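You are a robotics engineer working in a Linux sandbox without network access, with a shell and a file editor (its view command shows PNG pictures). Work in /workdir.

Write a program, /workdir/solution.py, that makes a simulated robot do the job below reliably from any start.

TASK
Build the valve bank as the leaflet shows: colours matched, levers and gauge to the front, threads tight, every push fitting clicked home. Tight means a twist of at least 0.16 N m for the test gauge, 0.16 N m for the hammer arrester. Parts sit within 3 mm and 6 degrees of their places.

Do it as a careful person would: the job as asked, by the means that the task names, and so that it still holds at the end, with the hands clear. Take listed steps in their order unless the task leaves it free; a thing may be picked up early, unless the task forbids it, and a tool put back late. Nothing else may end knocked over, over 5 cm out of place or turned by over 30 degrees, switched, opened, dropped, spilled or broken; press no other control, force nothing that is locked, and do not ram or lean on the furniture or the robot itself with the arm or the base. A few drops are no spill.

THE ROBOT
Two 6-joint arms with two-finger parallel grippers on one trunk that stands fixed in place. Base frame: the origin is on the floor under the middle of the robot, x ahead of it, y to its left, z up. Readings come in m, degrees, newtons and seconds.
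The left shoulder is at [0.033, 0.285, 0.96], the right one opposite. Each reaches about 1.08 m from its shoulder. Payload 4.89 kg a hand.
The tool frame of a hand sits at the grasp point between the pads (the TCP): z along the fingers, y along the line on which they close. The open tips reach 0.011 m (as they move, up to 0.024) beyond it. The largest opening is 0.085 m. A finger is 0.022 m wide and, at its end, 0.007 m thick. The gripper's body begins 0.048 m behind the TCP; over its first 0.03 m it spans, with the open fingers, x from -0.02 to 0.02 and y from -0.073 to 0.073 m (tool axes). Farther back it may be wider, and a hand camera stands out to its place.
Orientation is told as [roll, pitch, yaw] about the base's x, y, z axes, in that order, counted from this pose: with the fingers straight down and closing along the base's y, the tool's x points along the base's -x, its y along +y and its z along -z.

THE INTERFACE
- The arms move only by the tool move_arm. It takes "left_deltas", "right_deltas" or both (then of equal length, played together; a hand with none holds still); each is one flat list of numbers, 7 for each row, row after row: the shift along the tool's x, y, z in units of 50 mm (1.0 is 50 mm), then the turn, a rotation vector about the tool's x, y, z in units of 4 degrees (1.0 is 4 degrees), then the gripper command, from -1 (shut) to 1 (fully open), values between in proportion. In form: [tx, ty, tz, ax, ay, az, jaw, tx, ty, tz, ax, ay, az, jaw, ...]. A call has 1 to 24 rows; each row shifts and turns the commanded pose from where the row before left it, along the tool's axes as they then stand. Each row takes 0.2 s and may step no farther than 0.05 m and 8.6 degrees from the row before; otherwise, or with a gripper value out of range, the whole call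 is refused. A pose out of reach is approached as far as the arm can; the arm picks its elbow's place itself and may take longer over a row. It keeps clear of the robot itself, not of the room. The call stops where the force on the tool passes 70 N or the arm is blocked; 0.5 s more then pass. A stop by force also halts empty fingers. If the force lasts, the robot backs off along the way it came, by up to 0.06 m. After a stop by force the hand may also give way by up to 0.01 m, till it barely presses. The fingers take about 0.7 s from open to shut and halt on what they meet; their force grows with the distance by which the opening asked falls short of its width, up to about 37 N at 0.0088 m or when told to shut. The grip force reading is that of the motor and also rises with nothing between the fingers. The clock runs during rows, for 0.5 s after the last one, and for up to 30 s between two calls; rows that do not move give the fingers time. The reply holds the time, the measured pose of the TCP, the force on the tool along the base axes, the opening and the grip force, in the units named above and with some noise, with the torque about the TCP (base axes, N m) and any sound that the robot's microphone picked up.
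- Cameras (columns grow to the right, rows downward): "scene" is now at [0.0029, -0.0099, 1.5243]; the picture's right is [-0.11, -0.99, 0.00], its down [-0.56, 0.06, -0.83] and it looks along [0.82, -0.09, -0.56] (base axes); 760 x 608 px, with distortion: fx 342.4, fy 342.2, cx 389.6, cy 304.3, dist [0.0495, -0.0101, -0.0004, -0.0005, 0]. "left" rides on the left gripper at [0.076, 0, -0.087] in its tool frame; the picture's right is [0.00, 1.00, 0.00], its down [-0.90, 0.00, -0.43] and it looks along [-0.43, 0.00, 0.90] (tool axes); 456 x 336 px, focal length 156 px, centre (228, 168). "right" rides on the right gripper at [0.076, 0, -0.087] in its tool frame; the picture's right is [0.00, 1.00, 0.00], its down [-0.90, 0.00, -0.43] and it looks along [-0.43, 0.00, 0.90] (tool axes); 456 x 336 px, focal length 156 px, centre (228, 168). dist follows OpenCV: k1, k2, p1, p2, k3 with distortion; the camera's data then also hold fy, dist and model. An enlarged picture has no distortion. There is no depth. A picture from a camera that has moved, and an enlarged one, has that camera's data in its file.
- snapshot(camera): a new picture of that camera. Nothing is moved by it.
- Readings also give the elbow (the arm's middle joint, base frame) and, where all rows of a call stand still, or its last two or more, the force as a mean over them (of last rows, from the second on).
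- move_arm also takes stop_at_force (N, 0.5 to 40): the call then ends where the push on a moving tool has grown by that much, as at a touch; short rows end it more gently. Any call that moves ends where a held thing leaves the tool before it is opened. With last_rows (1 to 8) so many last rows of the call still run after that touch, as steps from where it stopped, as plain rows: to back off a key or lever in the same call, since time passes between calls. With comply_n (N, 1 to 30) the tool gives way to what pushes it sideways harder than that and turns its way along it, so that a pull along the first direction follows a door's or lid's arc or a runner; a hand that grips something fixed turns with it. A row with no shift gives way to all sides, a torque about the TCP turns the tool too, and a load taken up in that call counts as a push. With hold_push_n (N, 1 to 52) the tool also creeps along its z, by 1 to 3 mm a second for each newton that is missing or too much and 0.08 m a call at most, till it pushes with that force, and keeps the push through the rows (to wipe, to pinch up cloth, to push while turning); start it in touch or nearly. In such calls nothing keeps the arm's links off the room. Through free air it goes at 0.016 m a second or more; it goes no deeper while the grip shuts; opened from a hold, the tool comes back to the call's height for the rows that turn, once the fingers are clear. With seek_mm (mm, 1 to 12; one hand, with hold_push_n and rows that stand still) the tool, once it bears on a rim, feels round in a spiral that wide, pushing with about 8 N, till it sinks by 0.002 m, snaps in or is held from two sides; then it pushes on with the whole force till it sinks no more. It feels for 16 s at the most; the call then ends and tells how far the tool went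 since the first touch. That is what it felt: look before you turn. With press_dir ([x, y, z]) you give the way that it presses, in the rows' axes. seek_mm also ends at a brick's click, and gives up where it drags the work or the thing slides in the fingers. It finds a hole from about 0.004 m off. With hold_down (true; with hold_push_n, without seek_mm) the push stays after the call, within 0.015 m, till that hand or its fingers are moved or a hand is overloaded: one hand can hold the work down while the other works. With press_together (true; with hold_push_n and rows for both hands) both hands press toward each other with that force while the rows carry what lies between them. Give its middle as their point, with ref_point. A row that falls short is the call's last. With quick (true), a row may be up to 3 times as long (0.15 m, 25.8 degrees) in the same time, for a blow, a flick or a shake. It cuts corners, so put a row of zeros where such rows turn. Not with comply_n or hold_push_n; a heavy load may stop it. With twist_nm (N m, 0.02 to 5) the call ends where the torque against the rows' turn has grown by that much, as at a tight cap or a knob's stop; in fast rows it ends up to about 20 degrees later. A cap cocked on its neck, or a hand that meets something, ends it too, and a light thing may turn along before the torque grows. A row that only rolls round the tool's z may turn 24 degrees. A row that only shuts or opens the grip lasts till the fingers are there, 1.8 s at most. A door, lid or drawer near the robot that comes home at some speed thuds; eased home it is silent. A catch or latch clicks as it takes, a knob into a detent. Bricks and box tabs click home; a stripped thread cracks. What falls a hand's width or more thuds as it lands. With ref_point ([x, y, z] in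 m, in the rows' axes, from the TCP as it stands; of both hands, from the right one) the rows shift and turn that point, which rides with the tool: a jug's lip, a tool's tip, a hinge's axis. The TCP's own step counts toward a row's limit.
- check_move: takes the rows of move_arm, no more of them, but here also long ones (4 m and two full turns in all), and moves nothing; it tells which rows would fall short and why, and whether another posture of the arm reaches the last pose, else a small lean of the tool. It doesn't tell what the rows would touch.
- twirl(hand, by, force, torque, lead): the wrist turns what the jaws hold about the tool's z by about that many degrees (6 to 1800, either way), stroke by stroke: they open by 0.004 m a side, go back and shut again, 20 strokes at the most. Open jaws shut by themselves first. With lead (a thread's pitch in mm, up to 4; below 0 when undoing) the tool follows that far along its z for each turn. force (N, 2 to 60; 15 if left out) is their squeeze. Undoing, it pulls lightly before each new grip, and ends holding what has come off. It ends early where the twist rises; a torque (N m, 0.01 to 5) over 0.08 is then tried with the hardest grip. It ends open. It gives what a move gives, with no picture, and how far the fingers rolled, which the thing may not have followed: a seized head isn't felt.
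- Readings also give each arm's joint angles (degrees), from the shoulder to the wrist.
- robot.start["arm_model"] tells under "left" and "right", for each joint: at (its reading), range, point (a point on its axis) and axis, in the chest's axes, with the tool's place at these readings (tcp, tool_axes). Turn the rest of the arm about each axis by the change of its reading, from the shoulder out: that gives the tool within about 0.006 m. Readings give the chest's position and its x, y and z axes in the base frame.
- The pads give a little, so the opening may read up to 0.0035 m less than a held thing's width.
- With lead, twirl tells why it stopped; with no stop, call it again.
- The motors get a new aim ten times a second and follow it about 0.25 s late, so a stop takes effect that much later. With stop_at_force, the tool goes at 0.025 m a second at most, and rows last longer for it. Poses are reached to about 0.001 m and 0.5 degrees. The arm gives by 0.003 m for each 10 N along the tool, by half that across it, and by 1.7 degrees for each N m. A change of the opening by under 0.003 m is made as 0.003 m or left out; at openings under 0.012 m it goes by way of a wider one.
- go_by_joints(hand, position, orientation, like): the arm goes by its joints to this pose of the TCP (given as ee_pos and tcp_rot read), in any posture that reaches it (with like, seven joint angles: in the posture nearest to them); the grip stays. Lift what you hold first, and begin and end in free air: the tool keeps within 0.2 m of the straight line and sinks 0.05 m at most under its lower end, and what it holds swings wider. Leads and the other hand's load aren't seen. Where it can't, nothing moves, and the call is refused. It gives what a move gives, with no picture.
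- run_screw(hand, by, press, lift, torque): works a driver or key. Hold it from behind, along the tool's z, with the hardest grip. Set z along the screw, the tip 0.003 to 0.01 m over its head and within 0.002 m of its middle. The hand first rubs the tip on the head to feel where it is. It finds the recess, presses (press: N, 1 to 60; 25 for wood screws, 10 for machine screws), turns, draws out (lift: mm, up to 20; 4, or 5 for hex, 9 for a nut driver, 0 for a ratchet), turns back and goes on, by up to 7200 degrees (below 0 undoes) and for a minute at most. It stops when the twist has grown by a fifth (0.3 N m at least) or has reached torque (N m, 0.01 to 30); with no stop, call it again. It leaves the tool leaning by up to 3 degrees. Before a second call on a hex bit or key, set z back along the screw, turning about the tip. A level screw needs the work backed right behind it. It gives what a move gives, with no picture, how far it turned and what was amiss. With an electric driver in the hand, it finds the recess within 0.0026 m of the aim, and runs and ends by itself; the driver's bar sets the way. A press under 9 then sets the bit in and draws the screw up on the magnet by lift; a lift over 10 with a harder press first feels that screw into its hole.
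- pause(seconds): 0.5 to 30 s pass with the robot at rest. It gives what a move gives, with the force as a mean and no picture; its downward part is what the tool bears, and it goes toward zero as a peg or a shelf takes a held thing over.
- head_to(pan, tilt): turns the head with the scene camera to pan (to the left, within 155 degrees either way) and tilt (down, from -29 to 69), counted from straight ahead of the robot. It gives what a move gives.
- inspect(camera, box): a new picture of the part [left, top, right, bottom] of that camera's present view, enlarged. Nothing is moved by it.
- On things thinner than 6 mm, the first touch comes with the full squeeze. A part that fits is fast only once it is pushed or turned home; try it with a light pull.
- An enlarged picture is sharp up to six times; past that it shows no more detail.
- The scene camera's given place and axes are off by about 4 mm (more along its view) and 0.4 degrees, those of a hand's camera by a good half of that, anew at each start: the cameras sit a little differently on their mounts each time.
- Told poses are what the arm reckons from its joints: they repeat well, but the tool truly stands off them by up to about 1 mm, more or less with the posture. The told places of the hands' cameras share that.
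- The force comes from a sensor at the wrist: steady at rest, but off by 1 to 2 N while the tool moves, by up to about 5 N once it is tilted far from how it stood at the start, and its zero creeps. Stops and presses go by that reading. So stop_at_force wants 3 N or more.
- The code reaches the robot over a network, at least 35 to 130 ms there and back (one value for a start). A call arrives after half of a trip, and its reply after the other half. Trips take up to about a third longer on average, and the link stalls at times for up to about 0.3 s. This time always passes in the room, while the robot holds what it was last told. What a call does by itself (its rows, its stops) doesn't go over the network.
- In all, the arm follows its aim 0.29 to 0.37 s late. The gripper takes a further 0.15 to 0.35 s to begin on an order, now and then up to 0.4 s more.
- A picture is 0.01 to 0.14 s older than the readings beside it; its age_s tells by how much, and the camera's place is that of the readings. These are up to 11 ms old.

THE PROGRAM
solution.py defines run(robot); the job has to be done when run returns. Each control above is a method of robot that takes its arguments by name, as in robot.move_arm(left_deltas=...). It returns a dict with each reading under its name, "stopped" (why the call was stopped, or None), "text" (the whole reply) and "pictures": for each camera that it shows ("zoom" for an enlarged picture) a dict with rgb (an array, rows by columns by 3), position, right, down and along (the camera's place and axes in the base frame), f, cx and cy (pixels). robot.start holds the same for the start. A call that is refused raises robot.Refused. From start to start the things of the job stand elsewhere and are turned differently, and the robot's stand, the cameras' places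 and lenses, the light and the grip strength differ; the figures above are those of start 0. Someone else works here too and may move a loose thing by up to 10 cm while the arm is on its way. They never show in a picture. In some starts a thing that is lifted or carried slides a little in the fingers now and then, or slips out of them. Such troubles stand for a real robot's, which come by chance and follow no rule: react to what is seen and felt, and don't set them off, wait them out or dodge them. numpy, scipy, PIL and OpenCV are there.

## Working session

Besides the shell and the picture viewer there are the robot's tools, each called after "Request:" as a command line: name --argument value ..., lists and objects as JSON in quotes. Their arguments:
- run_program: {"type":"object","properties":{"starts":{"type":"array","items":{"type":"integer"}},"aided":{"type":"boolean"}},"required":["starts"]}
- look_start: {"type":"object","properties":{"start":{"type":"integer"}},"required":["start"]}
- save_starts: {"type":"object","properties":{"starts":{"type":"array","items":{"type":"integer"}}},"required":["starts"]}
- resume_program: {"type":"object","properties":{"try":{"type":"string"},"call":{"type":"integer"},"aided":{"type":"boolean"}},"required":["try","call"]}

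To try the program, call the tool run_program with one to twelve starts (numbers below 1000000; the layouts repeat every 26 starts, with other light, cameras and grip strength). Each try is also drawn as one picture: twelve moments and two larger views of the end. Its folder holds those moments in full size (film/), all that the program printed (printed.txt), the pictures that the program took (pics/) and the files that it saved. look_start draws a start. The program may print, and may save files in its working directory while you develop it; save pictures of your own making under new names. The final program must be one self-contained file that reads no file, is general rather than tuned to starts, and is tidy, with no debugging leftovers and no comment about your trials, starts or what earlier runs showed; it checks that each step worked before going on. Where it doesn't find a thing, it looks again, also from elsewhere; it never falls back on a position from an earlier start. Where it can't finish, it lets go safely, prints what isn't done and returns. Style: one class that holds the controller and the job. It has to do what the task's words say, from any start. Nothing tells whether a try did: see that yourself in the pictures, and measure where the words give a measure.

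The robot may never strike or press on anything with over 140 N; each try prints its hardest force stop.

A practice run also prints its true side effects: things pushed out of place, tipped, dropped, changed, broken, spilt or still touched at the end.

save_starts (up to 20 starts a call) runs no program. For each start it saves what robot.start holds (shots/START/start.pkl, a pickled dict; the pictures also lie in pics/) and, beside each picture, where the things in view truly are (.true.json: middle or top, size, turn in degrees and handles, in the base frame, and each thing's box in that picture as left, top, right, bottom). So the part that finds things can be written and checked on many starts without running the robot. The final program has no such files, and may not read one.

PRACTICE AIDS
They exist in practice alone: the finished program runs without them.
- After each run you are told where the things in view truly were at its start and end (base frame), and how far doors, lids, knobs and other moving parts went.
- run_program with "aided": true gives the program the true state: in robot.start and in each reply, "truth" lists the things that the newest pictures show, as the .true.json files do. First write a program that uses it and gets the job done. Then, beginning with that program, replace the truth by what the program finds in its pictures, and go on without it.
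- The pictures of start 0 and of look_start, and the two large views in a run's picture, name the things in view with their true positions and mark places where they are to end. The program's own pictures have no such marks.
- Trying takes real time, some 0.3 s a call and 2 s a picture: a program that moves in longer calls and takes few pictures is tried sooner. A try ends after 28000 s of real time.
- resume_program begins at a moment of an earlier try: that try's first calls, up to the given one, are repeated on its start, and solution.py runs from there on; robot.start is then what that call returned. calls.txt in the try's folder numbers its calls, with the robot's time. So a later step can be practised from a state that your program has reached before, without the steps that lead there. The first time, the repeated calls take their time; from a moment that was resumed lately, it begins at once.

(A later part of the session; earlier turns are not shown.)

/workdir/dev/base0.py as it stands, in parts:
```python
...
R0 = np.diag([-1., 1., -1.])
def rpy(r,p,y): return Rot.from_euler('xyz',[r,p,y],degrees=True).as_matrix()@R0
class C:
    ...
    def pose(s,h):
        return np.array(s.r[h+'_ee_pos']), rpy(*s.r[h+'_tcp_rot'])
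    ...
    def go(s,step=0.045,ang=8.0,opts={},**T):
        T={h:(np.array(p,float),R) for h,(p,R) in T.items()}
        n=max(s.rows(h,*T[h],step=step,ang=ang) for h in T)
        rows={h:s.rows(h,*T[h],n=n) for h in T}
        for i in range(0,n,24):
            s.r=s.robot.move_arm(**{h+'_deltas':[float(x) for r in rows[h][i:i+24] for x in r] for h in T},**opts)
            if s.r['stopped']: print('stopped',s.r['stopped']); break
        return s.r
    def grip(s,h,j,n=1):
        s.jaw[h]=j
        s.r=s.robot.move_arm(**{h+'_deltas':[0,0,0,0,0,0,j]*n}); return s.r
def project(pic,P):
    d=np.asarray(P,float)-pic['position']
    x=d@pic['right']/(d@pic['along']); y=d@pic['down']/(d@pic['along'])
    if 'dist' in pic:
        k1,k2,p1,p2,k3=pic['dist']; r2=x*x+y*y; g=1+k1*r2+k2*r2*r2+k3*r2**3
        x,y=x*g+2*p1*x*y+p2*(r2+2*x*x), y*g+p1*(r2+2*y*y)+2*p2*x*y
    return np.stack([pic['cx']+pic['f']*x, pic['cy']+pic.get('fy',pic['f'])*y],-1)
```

Request:
run_program --starts '[0]' --aided true

```text
start 0: the program ran to its end; ended at 4 s after 7 calls; force stops 0; side effects: none; picture: runs/005_start0/film.png
truly, at the start (base frame, m): collet cover middle [0.951, -0.226, 0.747], turned 158.0 degrees; collet cover middle [0.825, -0.53, 0.747], turned -129.0 degrees; collet cover middle [0.72, -0.158, 0.747], turned -2.0 degrees; collet cover middle [0.962, -0.3, 0.747], turned 127.0 degrees; red handled valve middle [0.799, 0.338, 0.766], turned 131.0 degrees; red line tube middle [0.758, 0.422, 0.791], turned -92.0 degrees; end stop middle [0.755, -0.288, 0.753], turned -24.0 degrees; blue handled valve middle [0.68, 0.324, 0.782], turned -92.0 degrees; blue line tube middle [0.898, 0.418, 0.791], turned -92.0 degrees; end stop middle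 [0.657, -0.342, 0.753], turned -104.0 degrees; green handled valve middle [0.89, 0.318, 0.782], turned -92.0 degrees; green line tube middle [0.688, 0.424, 0.791], turned -92.0 degrees; end stop middle [0.703, -0.077, 0.753], turned 7.0 degrees; yellow handled valve middle [0.75, 0.322, 0.782], turned -92.0 degrees; yellow line tube middle [0.828, 0.42, 0.791], turned -92.0 degrees; end stop middle [0.751, -0.219, 0.753], turned -35.0 degrees
truly, at the end (base frame, m): collet cover middle [0.951, -0.226, 0.747], turned 158.0 degrees; collet cover middle [0.825, -0.53, 0.747], turned -129.0 degrees; collet cover middle [0.72, -0.158, 0.747], turned -2.0 degrees; collet cover middle [0.962, -0.3, 0.747], turned 127.0 degrees; red handled valve middle [0.799, 0.338, 0.766], turned 131.0 degrees; red line tube middle [0.758, 0.422, 0.791], turned -92.0 degrees; end stop middle [0.755, -0.288, 0.753], turned -24.0 degrees; blue handled valve middle [0.68, 0.324, 0.782], turned -92.0 degrees; blue line tube middle [0.898, 0.418, 0.791], turned -92.0 degrees; end stop middle [0.657, -0.342, 0.753], turned -104.0 degrees; green handled valve middle [0.89, 0.318, 0.782], turned -92.0 degrees; green line tube middle [0.688, 0.424, 0.791], turned -92.0 degrees; end stop middle [0.703, -0.077, 0.753], turned 7.0 degrees; yellow handled valve middle [0.75, 0.322, 0.782], turned -92.0 degrees; yellow line tube middle [0.828, 0.42, 0.791], turned -92.0 degrees; end stop middle [0.751, -0.219, 0.753], turned -35.0 degrees
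clock: 2.4
left_ee_pos: [0.4499, 0.4197, 1.2996]
left_tcp_rot: [-0.2, -0.1, 0.0]
left_force: [0.6, -0.4, -0.3]
left_moment: [0.05, 0.08, 0.0]
left_gripper_width: 0.0851
left_finger_force: 0.1
left_joint angles: [-20.2, -12.2, 0.0, 77.1, 65.0, 89.7, -20.2]
left_elbow: [-0.022, 0.382, 1.3751]
right_ee_pos: [0.4495, -0.4, 1.2999]
right_tcp_rot: [0.1, -0.2, 0.0]
right_force: [0.6, 0.3, -0.4]
right_moment: [-0.05, 0.1, 0.0]
right_gripper_width: 0.0851
right_finger_force: 0.0
right_joint angles: [-17.3, -12.2, 0.0, 77.1, 65.0, 89.8, -17.3]
right_elbow: [-0.0239, -0.387, 1.375]
left joints allow a turn about the tool's z of: [150.0, -190.0]
right joints allow a turn about the tool's z of: [190.0, -150.0]
chest position: [0.0001, -0.0001, 0.96]
chest axes: [[1.0, 0.0, -0.0001], [0.0, 1.0, 0.0], [0.0001, 0.0, 1.0]]
head pan, tilt: [-6.3, 34.2] 1.6569159030914307
4.0720648765563965 ['collet cover', 'collet cover', 'collet cover', 'collet cover', 'red handled valve', 'red line tube', 'end stop', 'blue handled valve', 'blue line tube', 'end stop', 'green handled valve', 'green line tube', 'end stop', 'yellow handled valve', 'yellow line tube', 'end stop']
4.755511522293091 ['collet cover', 'collet cover', 'collet cover', 'collet cover', 'red handled valve', 'red line tube', 'end stop', 'blue handled valve', 'blue line tube', 'end stop', 'green handled valve', 'green line tube', 'end stop', 'yellow handled valve', 'yellow line tube', 'end stop']
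5.430195093154907 ['collet cover', 'collet cover', 'collet cover', 'collet cover', 'red handled valve', 'red line tube', 'end stop', 'blue handled valve', 'blue line tube', 'end stop', 'green handled valve', 'green line tube', 'end stop', 'yellow handled valve', 'yellow line tube', 'end stop']
6.083962440490723 ['collet cover', 'collet cover', 'collet cover', 'collet cover', 'red handled valve', 'red line tube', 'end stop', 'blue handled valve', 'blue line tube', 'end stop', 'green handled valve', 'green line tube', 'end stop', 'yellow handled valve', 'yellow line tube', 'end stop']
/workdir/runs/005_start0 2
```

```bash
cd /workdir; python3 -c "
import cv2, numpy as np, pickle
d=pickle.load(open('runs/005_start0/survey.pkl','rb'))
ims=[z[0]['rgb'][:600,:750] for z in d['zooms']]
print([z[0]['f'] for z in d['zooms']])
cv2.imwrite('pics/m.png',np.vstack([np.hstack(ims[:2]),np.hstack(ims[2:])])[:,:,::-1])
"
```

```text
[1911.2, 1890.7, 1906.1, 1909.8]
```

View /workdir/pics/m.png

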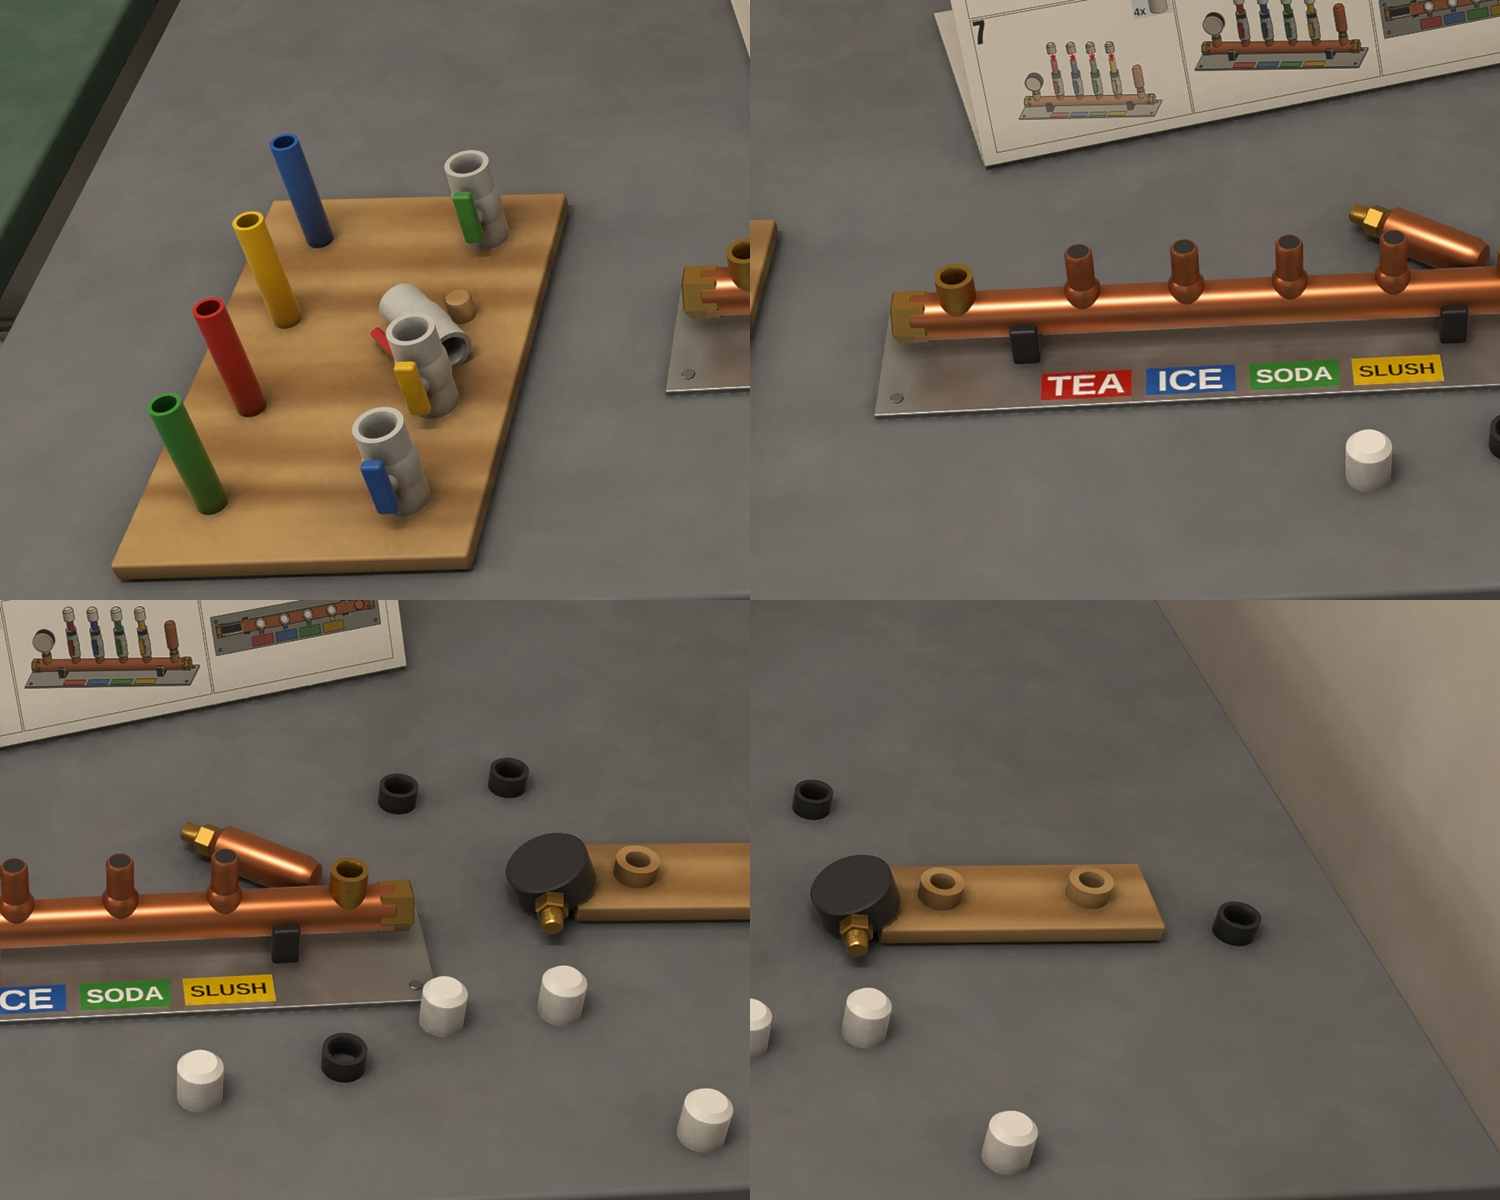

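```bash
cd /workdir; cat >> dev/base0.py <<'EOF'
CAMP=np.array([0.076,0,-0.087]); CAMR=np.array([[0,1,0],[-0.9026,0,-0.4305],[-0.4305,0,0.9026]]).T
def unit(v): v=np.asarray(v,float); return v/np.linalg.norm(v)
def lookpose(cam,target,down=(1,0,0)):
    a=unit(np.array(target)-cam); d=np.array(down,float); d=unit(d-a*(d@a)); r=np.cross(d,a)
    R=np.stack([r,d,a],1)@CAMR.T
    R=Rot.from_matrix(R).as_matrix()
    return np.array(cam)-R@CAMP,R
def zoom(c,cam,P,half,pic=None):
    if cam=='scene': base=pic
    else:
        p,R=c.pose(cam); Rc=R@CAMR
        base=dict(position=p+R@CAMP,right=Rc[:,0],down=Rc[:,1],along=Rc[:,2],f=156.3,cx=228.,cy=168.)
    u,v=project(base,P); w=base['f']*half/((np.array(P)-base['position'])@base['along']); k=0.8 if cam=='scene' else 336/456
    r=c.robot.inspect(camera=cam,box=[int(u-w),int(v-w*k),int(u+w),int(v+w*k)])
    return r['pictures']['zoom']
EOF
cat dev/base0.py > solution.py; cat >> solution.py <<'EOF'
def run(robot):
    c=C(robot); out={}
    sc=robot.start['pictures']['scene']
    def shot(name,h,P,half):
        try: out[name]=zoom(c,h,P,half,sc); out[name]['pose']={k:c.pose(k) for k in ('left','right')}
        except robot.Refused as e: print(name,e)
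    G=(0.85,-0.335,0.76); A=(0.905,-0.11,0.755); V=(0.68,0.324,0.782)
    c.go(left=([0.66,0.324,0.90],R0),right=([0.83,-0.335,0.87],R0))
    shot('v1','left',V,0.06); shot('g1','right',G,0.06)
    robot.snapshot(camera='left')
    c.go(left=([0.78,0.335,0.90],R0),right=([0.88,-0.12,0.88],R0))
    shot('v2','left',(0.799,0.338,0.766),0.06); shot('a1','right',A,0.07)
    c.go(left=([0.55,0.324,0.95],R0),right=([0.55,-0.2,0.95],R0))
    c.go(left=([0.58,0.324,0.86],rpy(0,-50,0)),right=([0.62,-0.05,0.88],rpy(0,-50,0)))
    shot('v3','left',V,0.05); shot('m1','right',(0.83,-0.15,0.78),0.12); shot('m2','right',(0.83,0.08,0.78),0.12)
    shot('s1','right',(0.703,-0.077,0.753),0.03);shot('c1','right',(0.72,-0.158,0.747),0.03)
    c.go(left=([0.55,0.324,1.0],R0),right=([0.55,-0.2,1.0],R0))
    # look at the right gripper with the left camera
    c.go(left=([0.55,0.22,1.0],rpy(0,0,-80)),right=([0.55,-0.1,0.95],R0))
    c.go(left=([0.55,0.16,1.05],rpy(-60,0,0)@R0.T@rpy(0,0,-80)))
    print(c.r['text'])
    shot('h1','left',(0.52,-0.1,1.02),0.17)
    c.go(right=([0.55,-0.1,0.95],rpy(0,0,90)))
    shot('h2','left',(0.55,-0.1,1.02),0.17)
    c.grip('right',-0.3)
    shot('h3','left',(0.55,-0.1,1.02),0.17)
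    print(c.r['text'])
    c.grip('right',-1)
    shot('h4','left',(0.55,-0.1,1.02),0.17)
    print(c.r['text'])
    pickle.dump(out,open('geo.pkl','wb'))
EOF
```

```text
(no output)
```

Request:
run_program --starts '[0]' --aided true

```text
start 0: the program ran to its end; ended at 26 s after 24 calls; force stops 0; side effects: none; picture: runs/006_start0/film.png
truly, at the start (base frame, m): collet cover middle [0.951, -0.226, 0.747], turned 158.0 degrees; collet cover middle [0.825, -0.53, 0.747], turned -129.0 degrees; collet cover middle [0.72, -0.158, 0.747], turned -2.0 degrees; collet cover middle [0.962, -0.3, 0.747], turned 127.0 degrees; red handled valve middle [0.799, 0.338, 0.766], turned 131.0 degrees; red line tube middle [0.758, 0.422, 0.791], turned -92.0 degrees; end stop middle [0.755, -0.288, 0.753], turned -24.0 degrees; blue handled valve middle [0.68, 0.324, 0.782], turned -92.0 degrees; blue line tube middle [0.898, 0.418, 0.791], turned -92.0 degrees; end stop middle [0.657, -0.342, 0.753], turned -104.0 degrees; green handled valve middle [0.89, 0.318, 0.782], turned -92.0 degrees; green line tube middle [0.688, 0.424, 0.791], turned -92.0 degrees; end stop middle [0.703, -0.077, 0.753], turned 7.0 degrees; yellow handled valve middle [0.75, 0.322, 0.782], turned -92.0 degrees; yellow line tube middle [0.828, 0.42, 0.791], turned -92.0 degrees; end stop middle [0.751, -0.219, 0.753], turned -35.0 degrees
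truly, at the end (base frame, m): collet cover middle [0.951, -0.226, 0.747], turned 158.0 degrees; collet cover middle [0.825, -0.53, 0.747], turned -129.0 degrees; collet cover middle [0.72, -0.158, 0.747], turned -2.0 degrees; red handled valve middle [0.799, 0.338, 0.766], turned 131.0 degrees; red line tube middle [0.758, 0.422, 0.791], turned -92.0 degrees; end stop middle [0.755, -0.288, 0.753], turned -24.0 degrees; blue handled valve middle [0.68, 0.324, 0.782], turned -92.0 degrees; blue line tube middle [0.898, 0.418, 0.791], turned -92.0 degrees; end stop middle [0.657, -0.342, 0.753], turned -104.0 degrees; green handled valve middle [0.89, 0.318, 0.782], turned -92.0 degrees; green line tube middle [0.688, 0.424, 0.791], turned -92.0 degrees; end stop middle [0.703, -0.077, 0.753], turned 7.0 degrees; yellow handled valve middle [0.75, 0.322, 0.782], turned -92.0 degrees; yellow line tube middle [0.828, 0.42, 0.791], turned -92.0 degrees; end stop middle [0.751, -0.219, 0.753], turned -35.0 degrees; test gauge middle [0.841, -0.299, 0.76], turned 77.0 degrees
clock: 19.3
left_ee_pos: [0.5493, 0.1599, 1.0508]
left_tcp_rot: [-16.7, -58.4, -70.8]
left_force: [1.5, 0.5, 1.4]
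left_moment: [0.1, 0.08, -0.14]
left_gripper_width: 0.0851
left_finger_force: 0.1
left_joint angles: [-9.9, 4.3, 0.0, 113.5, 101.1, 31.6, -99.4]
left_elbow: [0.0919, 0.4191, 1.3839]
right_ee_pos: [0.5497, -0.1006, 0.9514]
right_tcp_rot: [-0.1, -0.2, 0.1]
right_force: [0.0, -0.2, 0.0]
right_moment: [0.02, 0.01, 0.01]
right_gripper_width: 0.0851
right_finger_force: 0.0
right_joint angles: [19.9, 16.1, 0.0, 100.4, 116.7, 90.1, 19.8]
right_elbow: [0.169, -0.373, 1.368]
left joints allow a turn about the tool's z of: [70.0, -270.0]
chest position: [-0.0, -0.0001, 0.96]
chest axes: [[1.0, 0.0, 0.0], [0.0, 1.0, 0.0], [0.0, 0.0, 1.0]]
head pan, tilt: [-6.3, 34.2]
clock: 24.4
left_ee_pos: [0.5493, 0.1599, 1.0506]
left_tcp_rot: [-16.8, -58.4, -70.7]
left_force: [1.3, 0.6, 1.2]
left_mean force: [1.42, 0.65, 1.04]
left_moment: [0.07, 0.07, -0.11]
left_gripper_width: 0.0851
left_finger_force: 0.1
left_joint angles: [-9.9, 4.3, 0.0, 113.5, 101.0, 31.6, -99.5]
left_elbow: [0.0931, 0.419, 1.384]
right_ee_pos: [0.5498, -0.1004, 0.9504]
right_tcp_rot: [0.1, 0.1, 89.9]
right_force: [-0.1, -0.1, 0.0]
right_mean force: [0.05, 0.01, 0.1]
right_moment: [0.01, 0.0, 0.0]
right_gripper_width: 0.03
right_finger_force: 0.1
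right_joint angles: [19.9, 16.3, 0.0, 100.3, 116.5, 90.0, -70.0]
right_elbow: [0.1701, -0.3729, 1.368]
right joints allow a turn about the tool's z of: [240.0, -100.0]
chest position: [-0.0, -0.0001, 0.96]
chest axes: [[1.0, 0.0, 0.0], [0.0, 1.0, 0.0], [0.0, 0.0, 1.0]]
head pan, tilt: [-6.3, 34.2]
clock: 26.1
left_ee_pos: [0.5493, 0.1599, 1.0506]
left_tcp_rot: [-16.8, -58.4, -70.7]
left_force: [1.5, 0.5, 1.2]
left_mean force: [1.44, 0.61, 1.04]
left_moment: [0.07, 0.08, -0.13]
left_gripper_width: 0.0851
left_finger_force: 0.1
left_joint angles: [-9.9, 4.3, 0.0, 113.5, 101.0, 31.6, -99.5]
left_elbow: [0.0931, 0.419, 1.384]
right_ee_pos: [0.5498, -0.1004, 0.9504]
right_tcp_rot: [0.1, 0.1, 89.9]
right_force: [0.0, 0.0, 0.0]
right_mean force: [0.04, -0.03, 0.09]
right_moment: [-0.01, 0.01, 0.01]
right_gripper_width: 0.0
right_finger_force: 28.4
right_joint angles: [19.9, 16.3, 0.0, 100.3, 116.5, 90.0, -70.0]
right_elbow: [0.1701, -0.3729, 1.368]
right joints allow a turn about the tool's z of: [240.0, -100.0]
chest position: [-0.0, -0.0001, 0.96]
chest axes: [[1.0, 0.0, 0.0], [0.0, 1.0, 0.0], [0.0, 0.0, 1.0]]
head pan, tilt: [-6.3, 34.2]
```

```bash
cd /workdir; cat > dev/mont.py <<'EOF'
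import cv2, numpy as np
def mont(ims,cols,path='/workdir/pics/m.png',size=None,labels=None,rgb=True):
    if size is None: size=(ims[0].shape[1],ims[0].shape[0])
    out=[]
    for i,im in enumerate(ims):
        if im.ndim==2: im=np.dstack([im]*3)
        im=cv2.resize(np.ascontiguousarray(im.astype(np.uint8)),size,interpolation=cv2.INTER_CUBIC if size[0]>im.shape[1] else cv2.INTER_AREA)
        if labels: cv2.putText(im,str(labels[i]),(4,16),0,0.55,(255,255,0),1,cv2.LINE_AA)
        out.append(im)
    while len(out)%cols: out.append(np.zeros_like(out[0]))
    m=np.vstack([np.hstack(out[i:i+cols]) for i in range(0,len(out),cols)])
    cv2.imwrite(path,m[:,:,::-1] if rgb else m)
EOF
python3 -c "
import sys; sys.path.insert(0,'dev')
from mont import *; import pickle
d=pickle.load(open('runs/006_start0/geo.pkl','rb'))
print({k:(v['f'],v['rgb'].shape) for k,v in d.items()})
ks=[k for k in d if k[0]!='h']
mont([d[k]['rgb'] for k in ks],3,size=(608,448),labels=ks)
ks=[k for k in d if k[0]=='h']
mont([d[k]['rgb'] for k in ks],2,size=(760,560),labels=ks,path='pics/m2.png')
"
```

```text
{'v1': (858.6, (336, 456, 3)), 'g1': (828.6, (336, 456, 3)), 'v2': (913.6, (336, 456, 3)), 'a1': (761.0, (336, 456, 3)), 'v3': (1032.8, (336, 456, 3)), 'm1': (640.3, (336, 456, 3)), 'm2': (647.8, (336, 456, 3)), 's1': (1693.8, (336, 456, 3)), 'c1': (1827.2, (336, 456, 3)), 'h1': (494.9, (336, 456, 3)), 'h2': (495.4, (336, 456, 3)), 'h3': (495.4, (336, 456, 3)), 'h4': (495.4, (336, 456, 3))}
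```

View /workdir/pics/m.png

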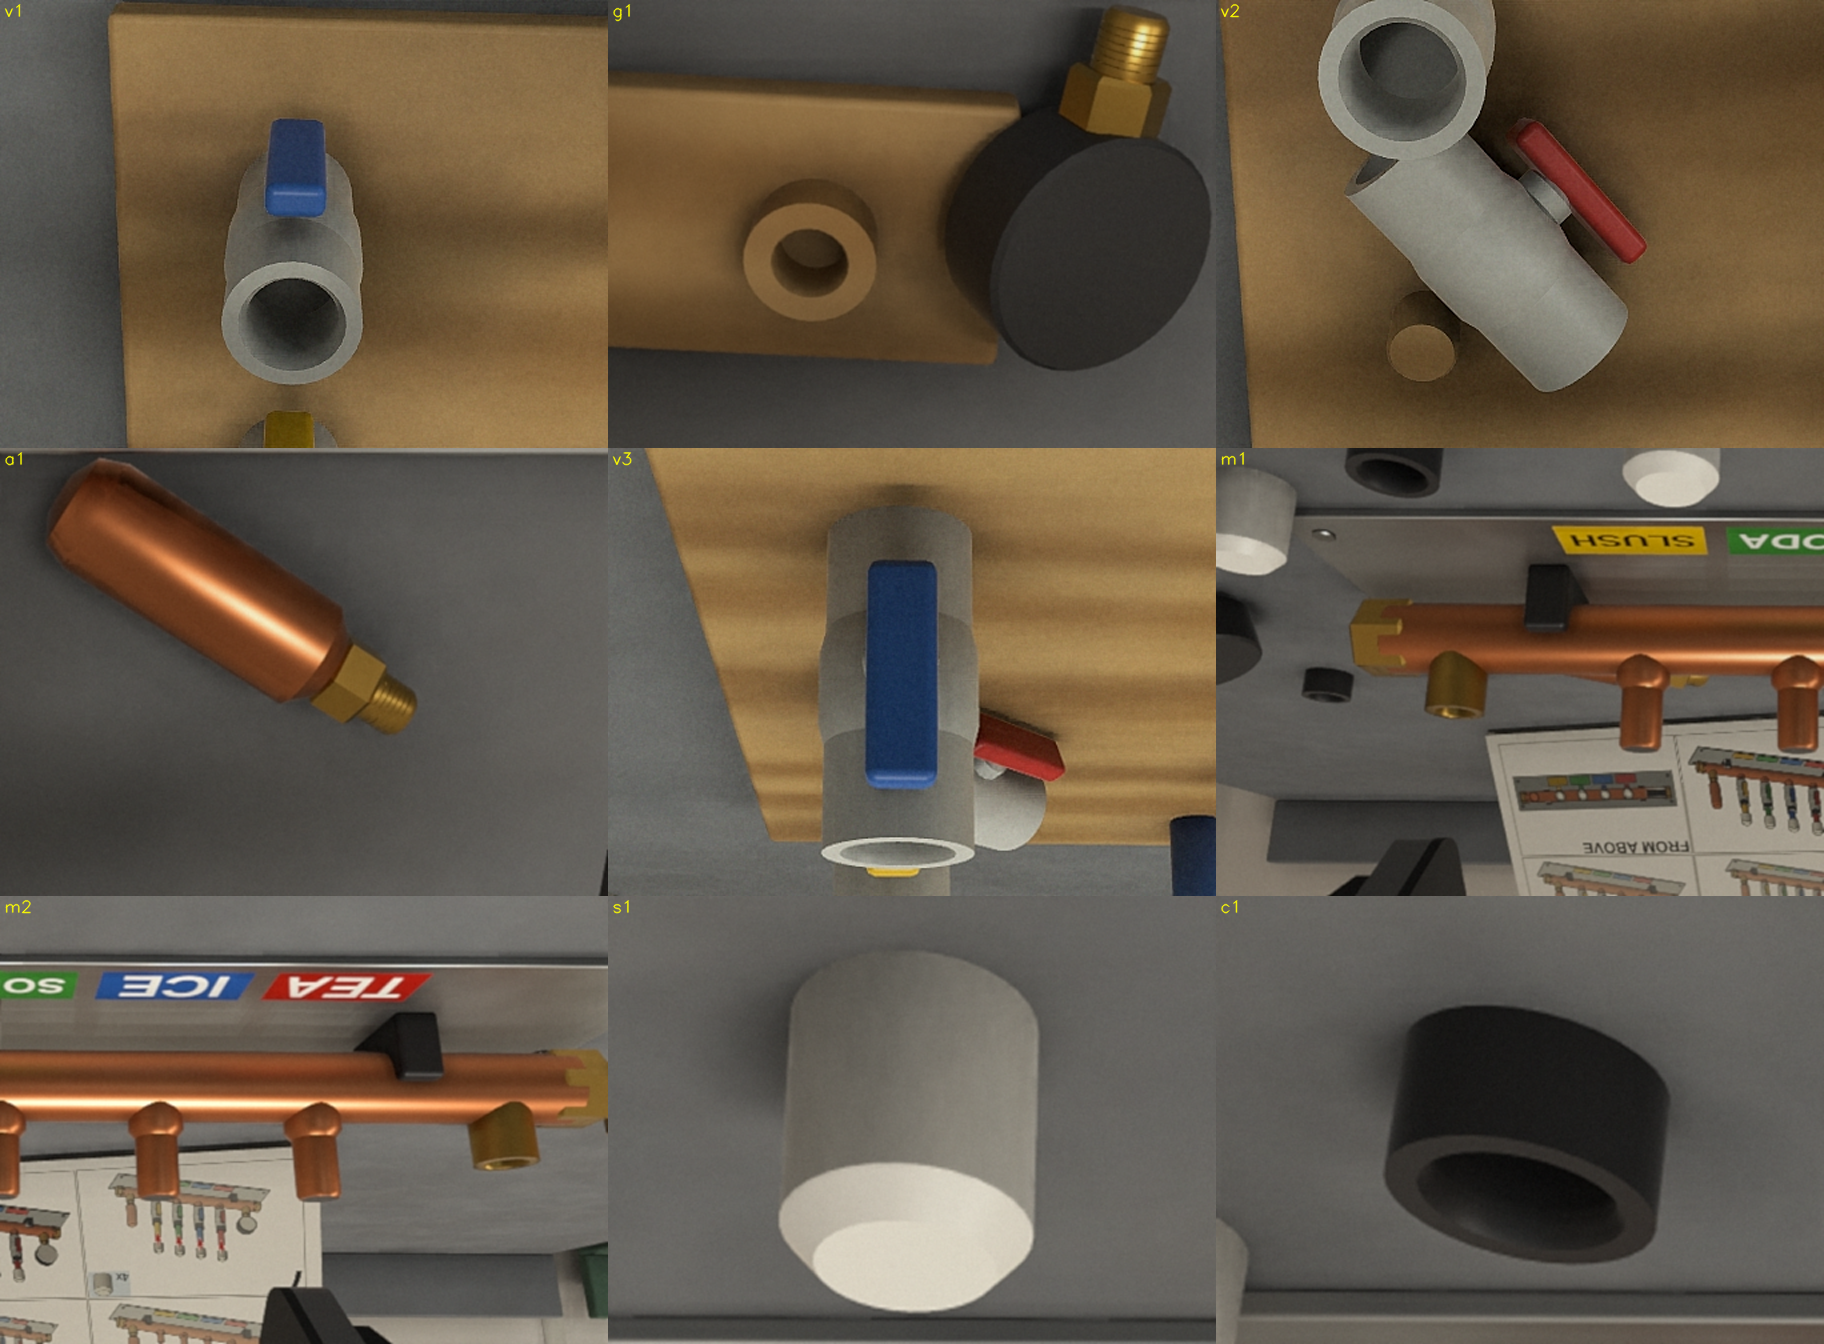

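View /workdir/pics/m2.png

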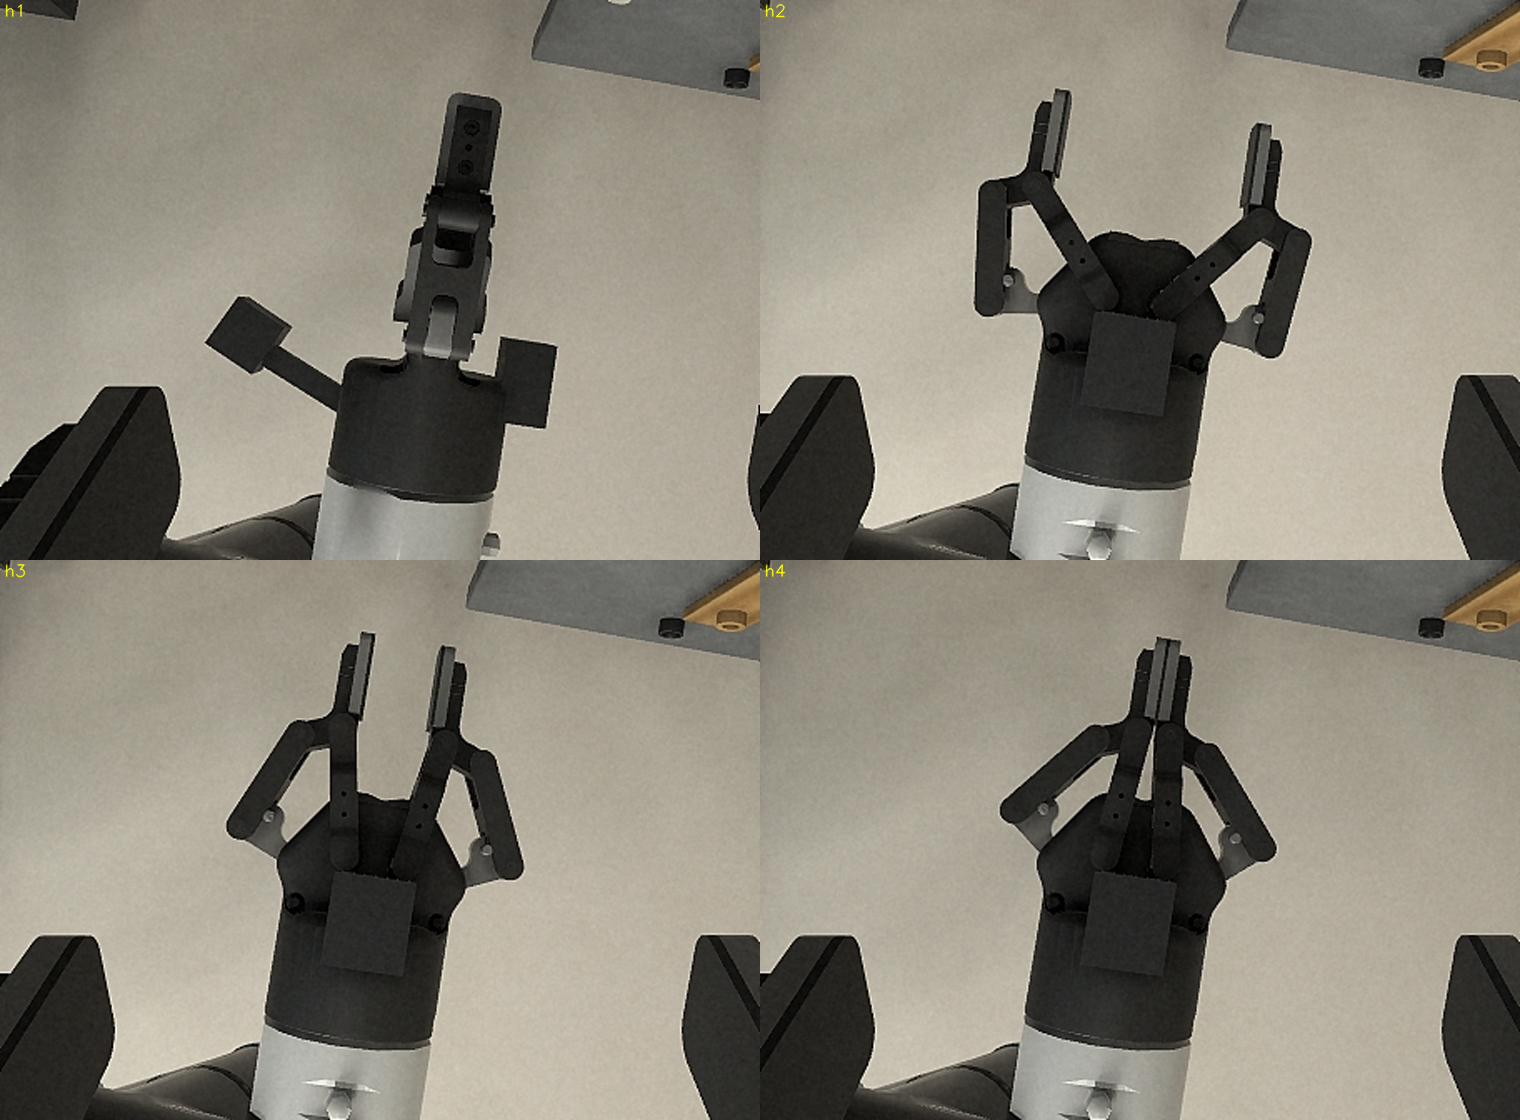

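```bash
cd /workdir; cat dev/base0.py > solution.py; cat >> solution.py <<'EOF'
def run(robot):
    c=C(robot); out={}
    sc=robot.start['pictures']['scene']
    def shot(name,h,P,half):
        try: out[name]=zoom(c,h,P,half,sc); out[name]['pose']={k:c.pose(k) for k in ('left','right')}; out[name]['cam']=h
        except robot.Refused as e: print(name,e)
    c.go(left=([0.45,0.42,1.30],R0),right=([0.45,-0.40,1.30],R0))
    shot('S1','scene',(0.83,0.07,0.78),0.17); shot('S2','scene',(0.83,-0.13,0.78),0.17); shot('S3','scene',(0.8,0.36,0.78),0.17)
    for h,y in (('left',0.10),('right',-0.15)):
        c.go(**{h:([0.6,y,1.1],R0)})
        for yaw in (0,90,-90):
            c.go(**{h:([0.82,y,0.90],rpy(0,0,yaw))}); c.grip(h,1,2)
            shot(f'{h}M{yaw}',h,(0.83,y,0.79),0.10)
        c.go(**{h:([0.82,y,0.90],R0)})
        c.go(**{h:([0.73,y,0.86],rpy(0,-45,0))}); c.grip(h,1,2)
        shot(f'{h}Mt',h,(0.83,y,0.79),0.10)
        if h=='left':
            c.go(left=([0.7,0.2,0.95],R0))
            c.go(left=([0.84,0.32,0.90],rpy(0,0,-45))); c.grip(h,1,2); shot('V1',h,(0.799,0.338,0.766),0.05)
            c.go(left=([0.84,0.36,0.90],rpy(0,0,45))); c.grip(h,1,2); shot('V2',h,(0.799,0.338,0.766),0.05)
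            c.go(left=([0.72,0.30,0.90],rpy(0,0,90))); c.go(left=([0.69,0.26,0.85],Rot.from_euler('z',90,degrees=True).as_matrix()@rpy(0,-40,0))); c.grip(h,1,2)
            shot('V3',h,(0.685,0.324,0.782),0.05); shot('T3',h,(0.688,0.424,0.791),0.06)
            c.go(left=([0.69,0.26,0.95],rpy(0,0,90)))
            c.go(left=([0.5,0.42,1.1],R0))
    h='right'
    c.go(right=([0.82,-0.12,0.92],R0))
    for i,(P,yaw,Q,w) in enumerate([((0.89,-0.15,0.87),40,(0.905,-0.11,0.755),0.07),((0.89,-0.12,0.87),-60,(0.905,-0.11,0.755),0.07),
            ((0.85,-0.3,0.86),0,(0.841,-0.299,0.76),0.06),((0.84,-0.28,0.86),-90,(0.841,-0.299,0.76),0.06),((0.84,-0.33,0.86),90,(0.841,-0.299,0.76),0.06),
            ((0.72,-0.158,0.83),0,(0.72,-0.158,0.747),0.03),((0.79,-0.158,0.85),0,(0.72,-0.158,0.747),0.03)]):
        c.go(right=(P,rpy(0,0,yaw))); c.grip(h,1,2); shot(f'R{i}',h,Q,w)
    pickle.dump(out,open('geo.pkl','wb'))
EOF
```

```text
(no output)
```

Request:
run_program --starts '[0]' --aided true

```text
start 0: the program ran to its end; ended at 97 s after 68 calls; force stops 0; side effects: none; picture: runs/007_start0/film.png
truly, at the start (base frame, m): collet cover middle [0.951, -0.226, 0.747], turned 158.0 degrees; collet cover middle [0.825, -0.53, 0.747], turned -129.0 degrees; collet cover middle [0.72, -0.158, 0.747], turned -2.0 degrees; collet cover middle [0.962, -0.3, 0.747], turned 127.0 degrees; red handled valve middle [0.799, 0.338, 0.766], turned 131.0 degrees; red line tube middle [0.758, 0.422, 0.791], turned -92.0 degrees; end stop middle [0.755, -0.288, 0.753], turned -24.0 degrees; blue handled valve middle [0.68, 0.324, 0.782], turned -92.0 degrees; blue line tube middle [0.898, 0.418, 0.791], turned -92.0 degrees; end stop middle [0.657, -0.342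, 0.753], turned -104.0 degrees; green handled valve middle [0.89, 0.318, 0.782], turned -92.0 degrees; green line tube middle [0.688, 0.424, 0.791], turned -92.0 degrees; end stop middle [0.703, -0.077, 0.753], turned 7.0 degrees; yellow handled valve middle [0.75, 0.322, 0.782], turned -92.0 degrees; yellow line tube middle [0.828, 0.42, 0.791], turned -92.0 degrees; end stop middle [0.751, -0.219, 0.753], turned -35.0 degrees
truly, at the end (base frame, m): collet cover middle [0.951, -0.226, 0.747], turned 158.0 degrees; collet cover middle [0.825, -0.53, 0.747], turned -129.0 degrees; collet cover middle [0.72, -0.158, 0.747], turned -2.0 degrees; collet cover middle [0.962, -0.3, 0.747], turned 127.0 degrees; red handled valve middle [0.799, 0.338, 0.766], turned 131.0 degrees; red line tube middle [0.758, 0.422, 0.791], turned -92.0 degrees; end stop middle [0.755, -0.288, 0.753], turned -24.0 degrees; blue handled valve middle [0.68, 0.324, 0.782], turned -92.0 degrees; blue line tube middle [0.898, 0.418, 0.791], turned -92.0 degrees; end stop middle [0.657, -0.342, 0.753], turned -104.0 degrees; green handled valve middle [0.89, 0.318, 0.782], turned -92.0 degrees; green line tube middle [0.688, 0.424, 0.791], turned -92.0 degrees; end stop middle [0.703, -0.077, 0.753], turned 7.0 degrees; yellow handled valve middle [0.75, 0.322, 0.782], turned -92.0 degrees; yellow line tube middle [0.828, 0.42, 0.791], turned -92.0 degrees; end stop middle [0.751, -0.219, 0.753], turned -35.0 degrees
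```

```bash
cd /workdir; python3 -c "
import sys; sys.path.insert(0,'dev')
from mont import *; import pickle
d=pickle.load(open('runs/007_start0/geo.pkl','rb'))
ks=[k for k in d if k[0]!='S']
mont([d[k]['rgb'] for k in ks],4,labels=ks)
from base0 import *
for k in ks[:8]:
    v=d[k]; p,R=v['pose'][v['cam']]
    print(k,np.round(R.T@(v['position']-p)*1000,2),np.round(R.T@v['along'],4),np.round(R.T@v['right'],4),v['f'],v['cx'],v['cy'])
"
```

```text
leftM0 [ 75.61   0.11 -87.74] [-4.302e-01 -6.000e-04  9.027e-01] [-6.e-04  1.e+00  3.e-04] 488.1 234.2 185.2
leftM90 [ 7.515e+01  3.000e-02 -8.793e+01] [-4.305e-01  7.000e-04  9.026e-01] [-0.0013  1.     -0.0013] 478.3 251.0 206.3
leftM-90 [ 7.589e+01 -5.000e-02 -8.797e+01] [-4.291e-01 -6.000e-04  9.032e-01] [-9.e-04  1.e+00  3.e-04] 477.3 206.6 207.7
leftMt [ 75.14   0.46 -87.31] [-0.4295 -0.0023  0.9031] [-0.0018  1.      0.0018] 520.1 229.7 174.7
V1 [ 76.24   0.28 -87.67] [-4.301e-01 -2.000e-04  9.029e-01] [-1.4e-03  1.0e+00 -4.0e-04] 972.4 305.8 460.4
V2 [ 75.4    0.2  -88.04] [-4.307e-01  4.000e-04  9.025e-01] [-4.000e-04  9.999e-01 -7.000e-04] 972.4 168.9 479.1
V3 [ 74.58  -0.25 -87.64] [-4.297e-01  4.000e-04  9.029e-01] [-1.1e-03  1.0e+00 -9.0e-04] 902.0 207.8 191.1
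T3 [ 74.58  -0.25 -87.64] [-4.297e-01  3.000e-04  9.029e-01] [-1.1e-03  1.0e+00 -9.0e-04] 1071.6 221.1 0.0
```

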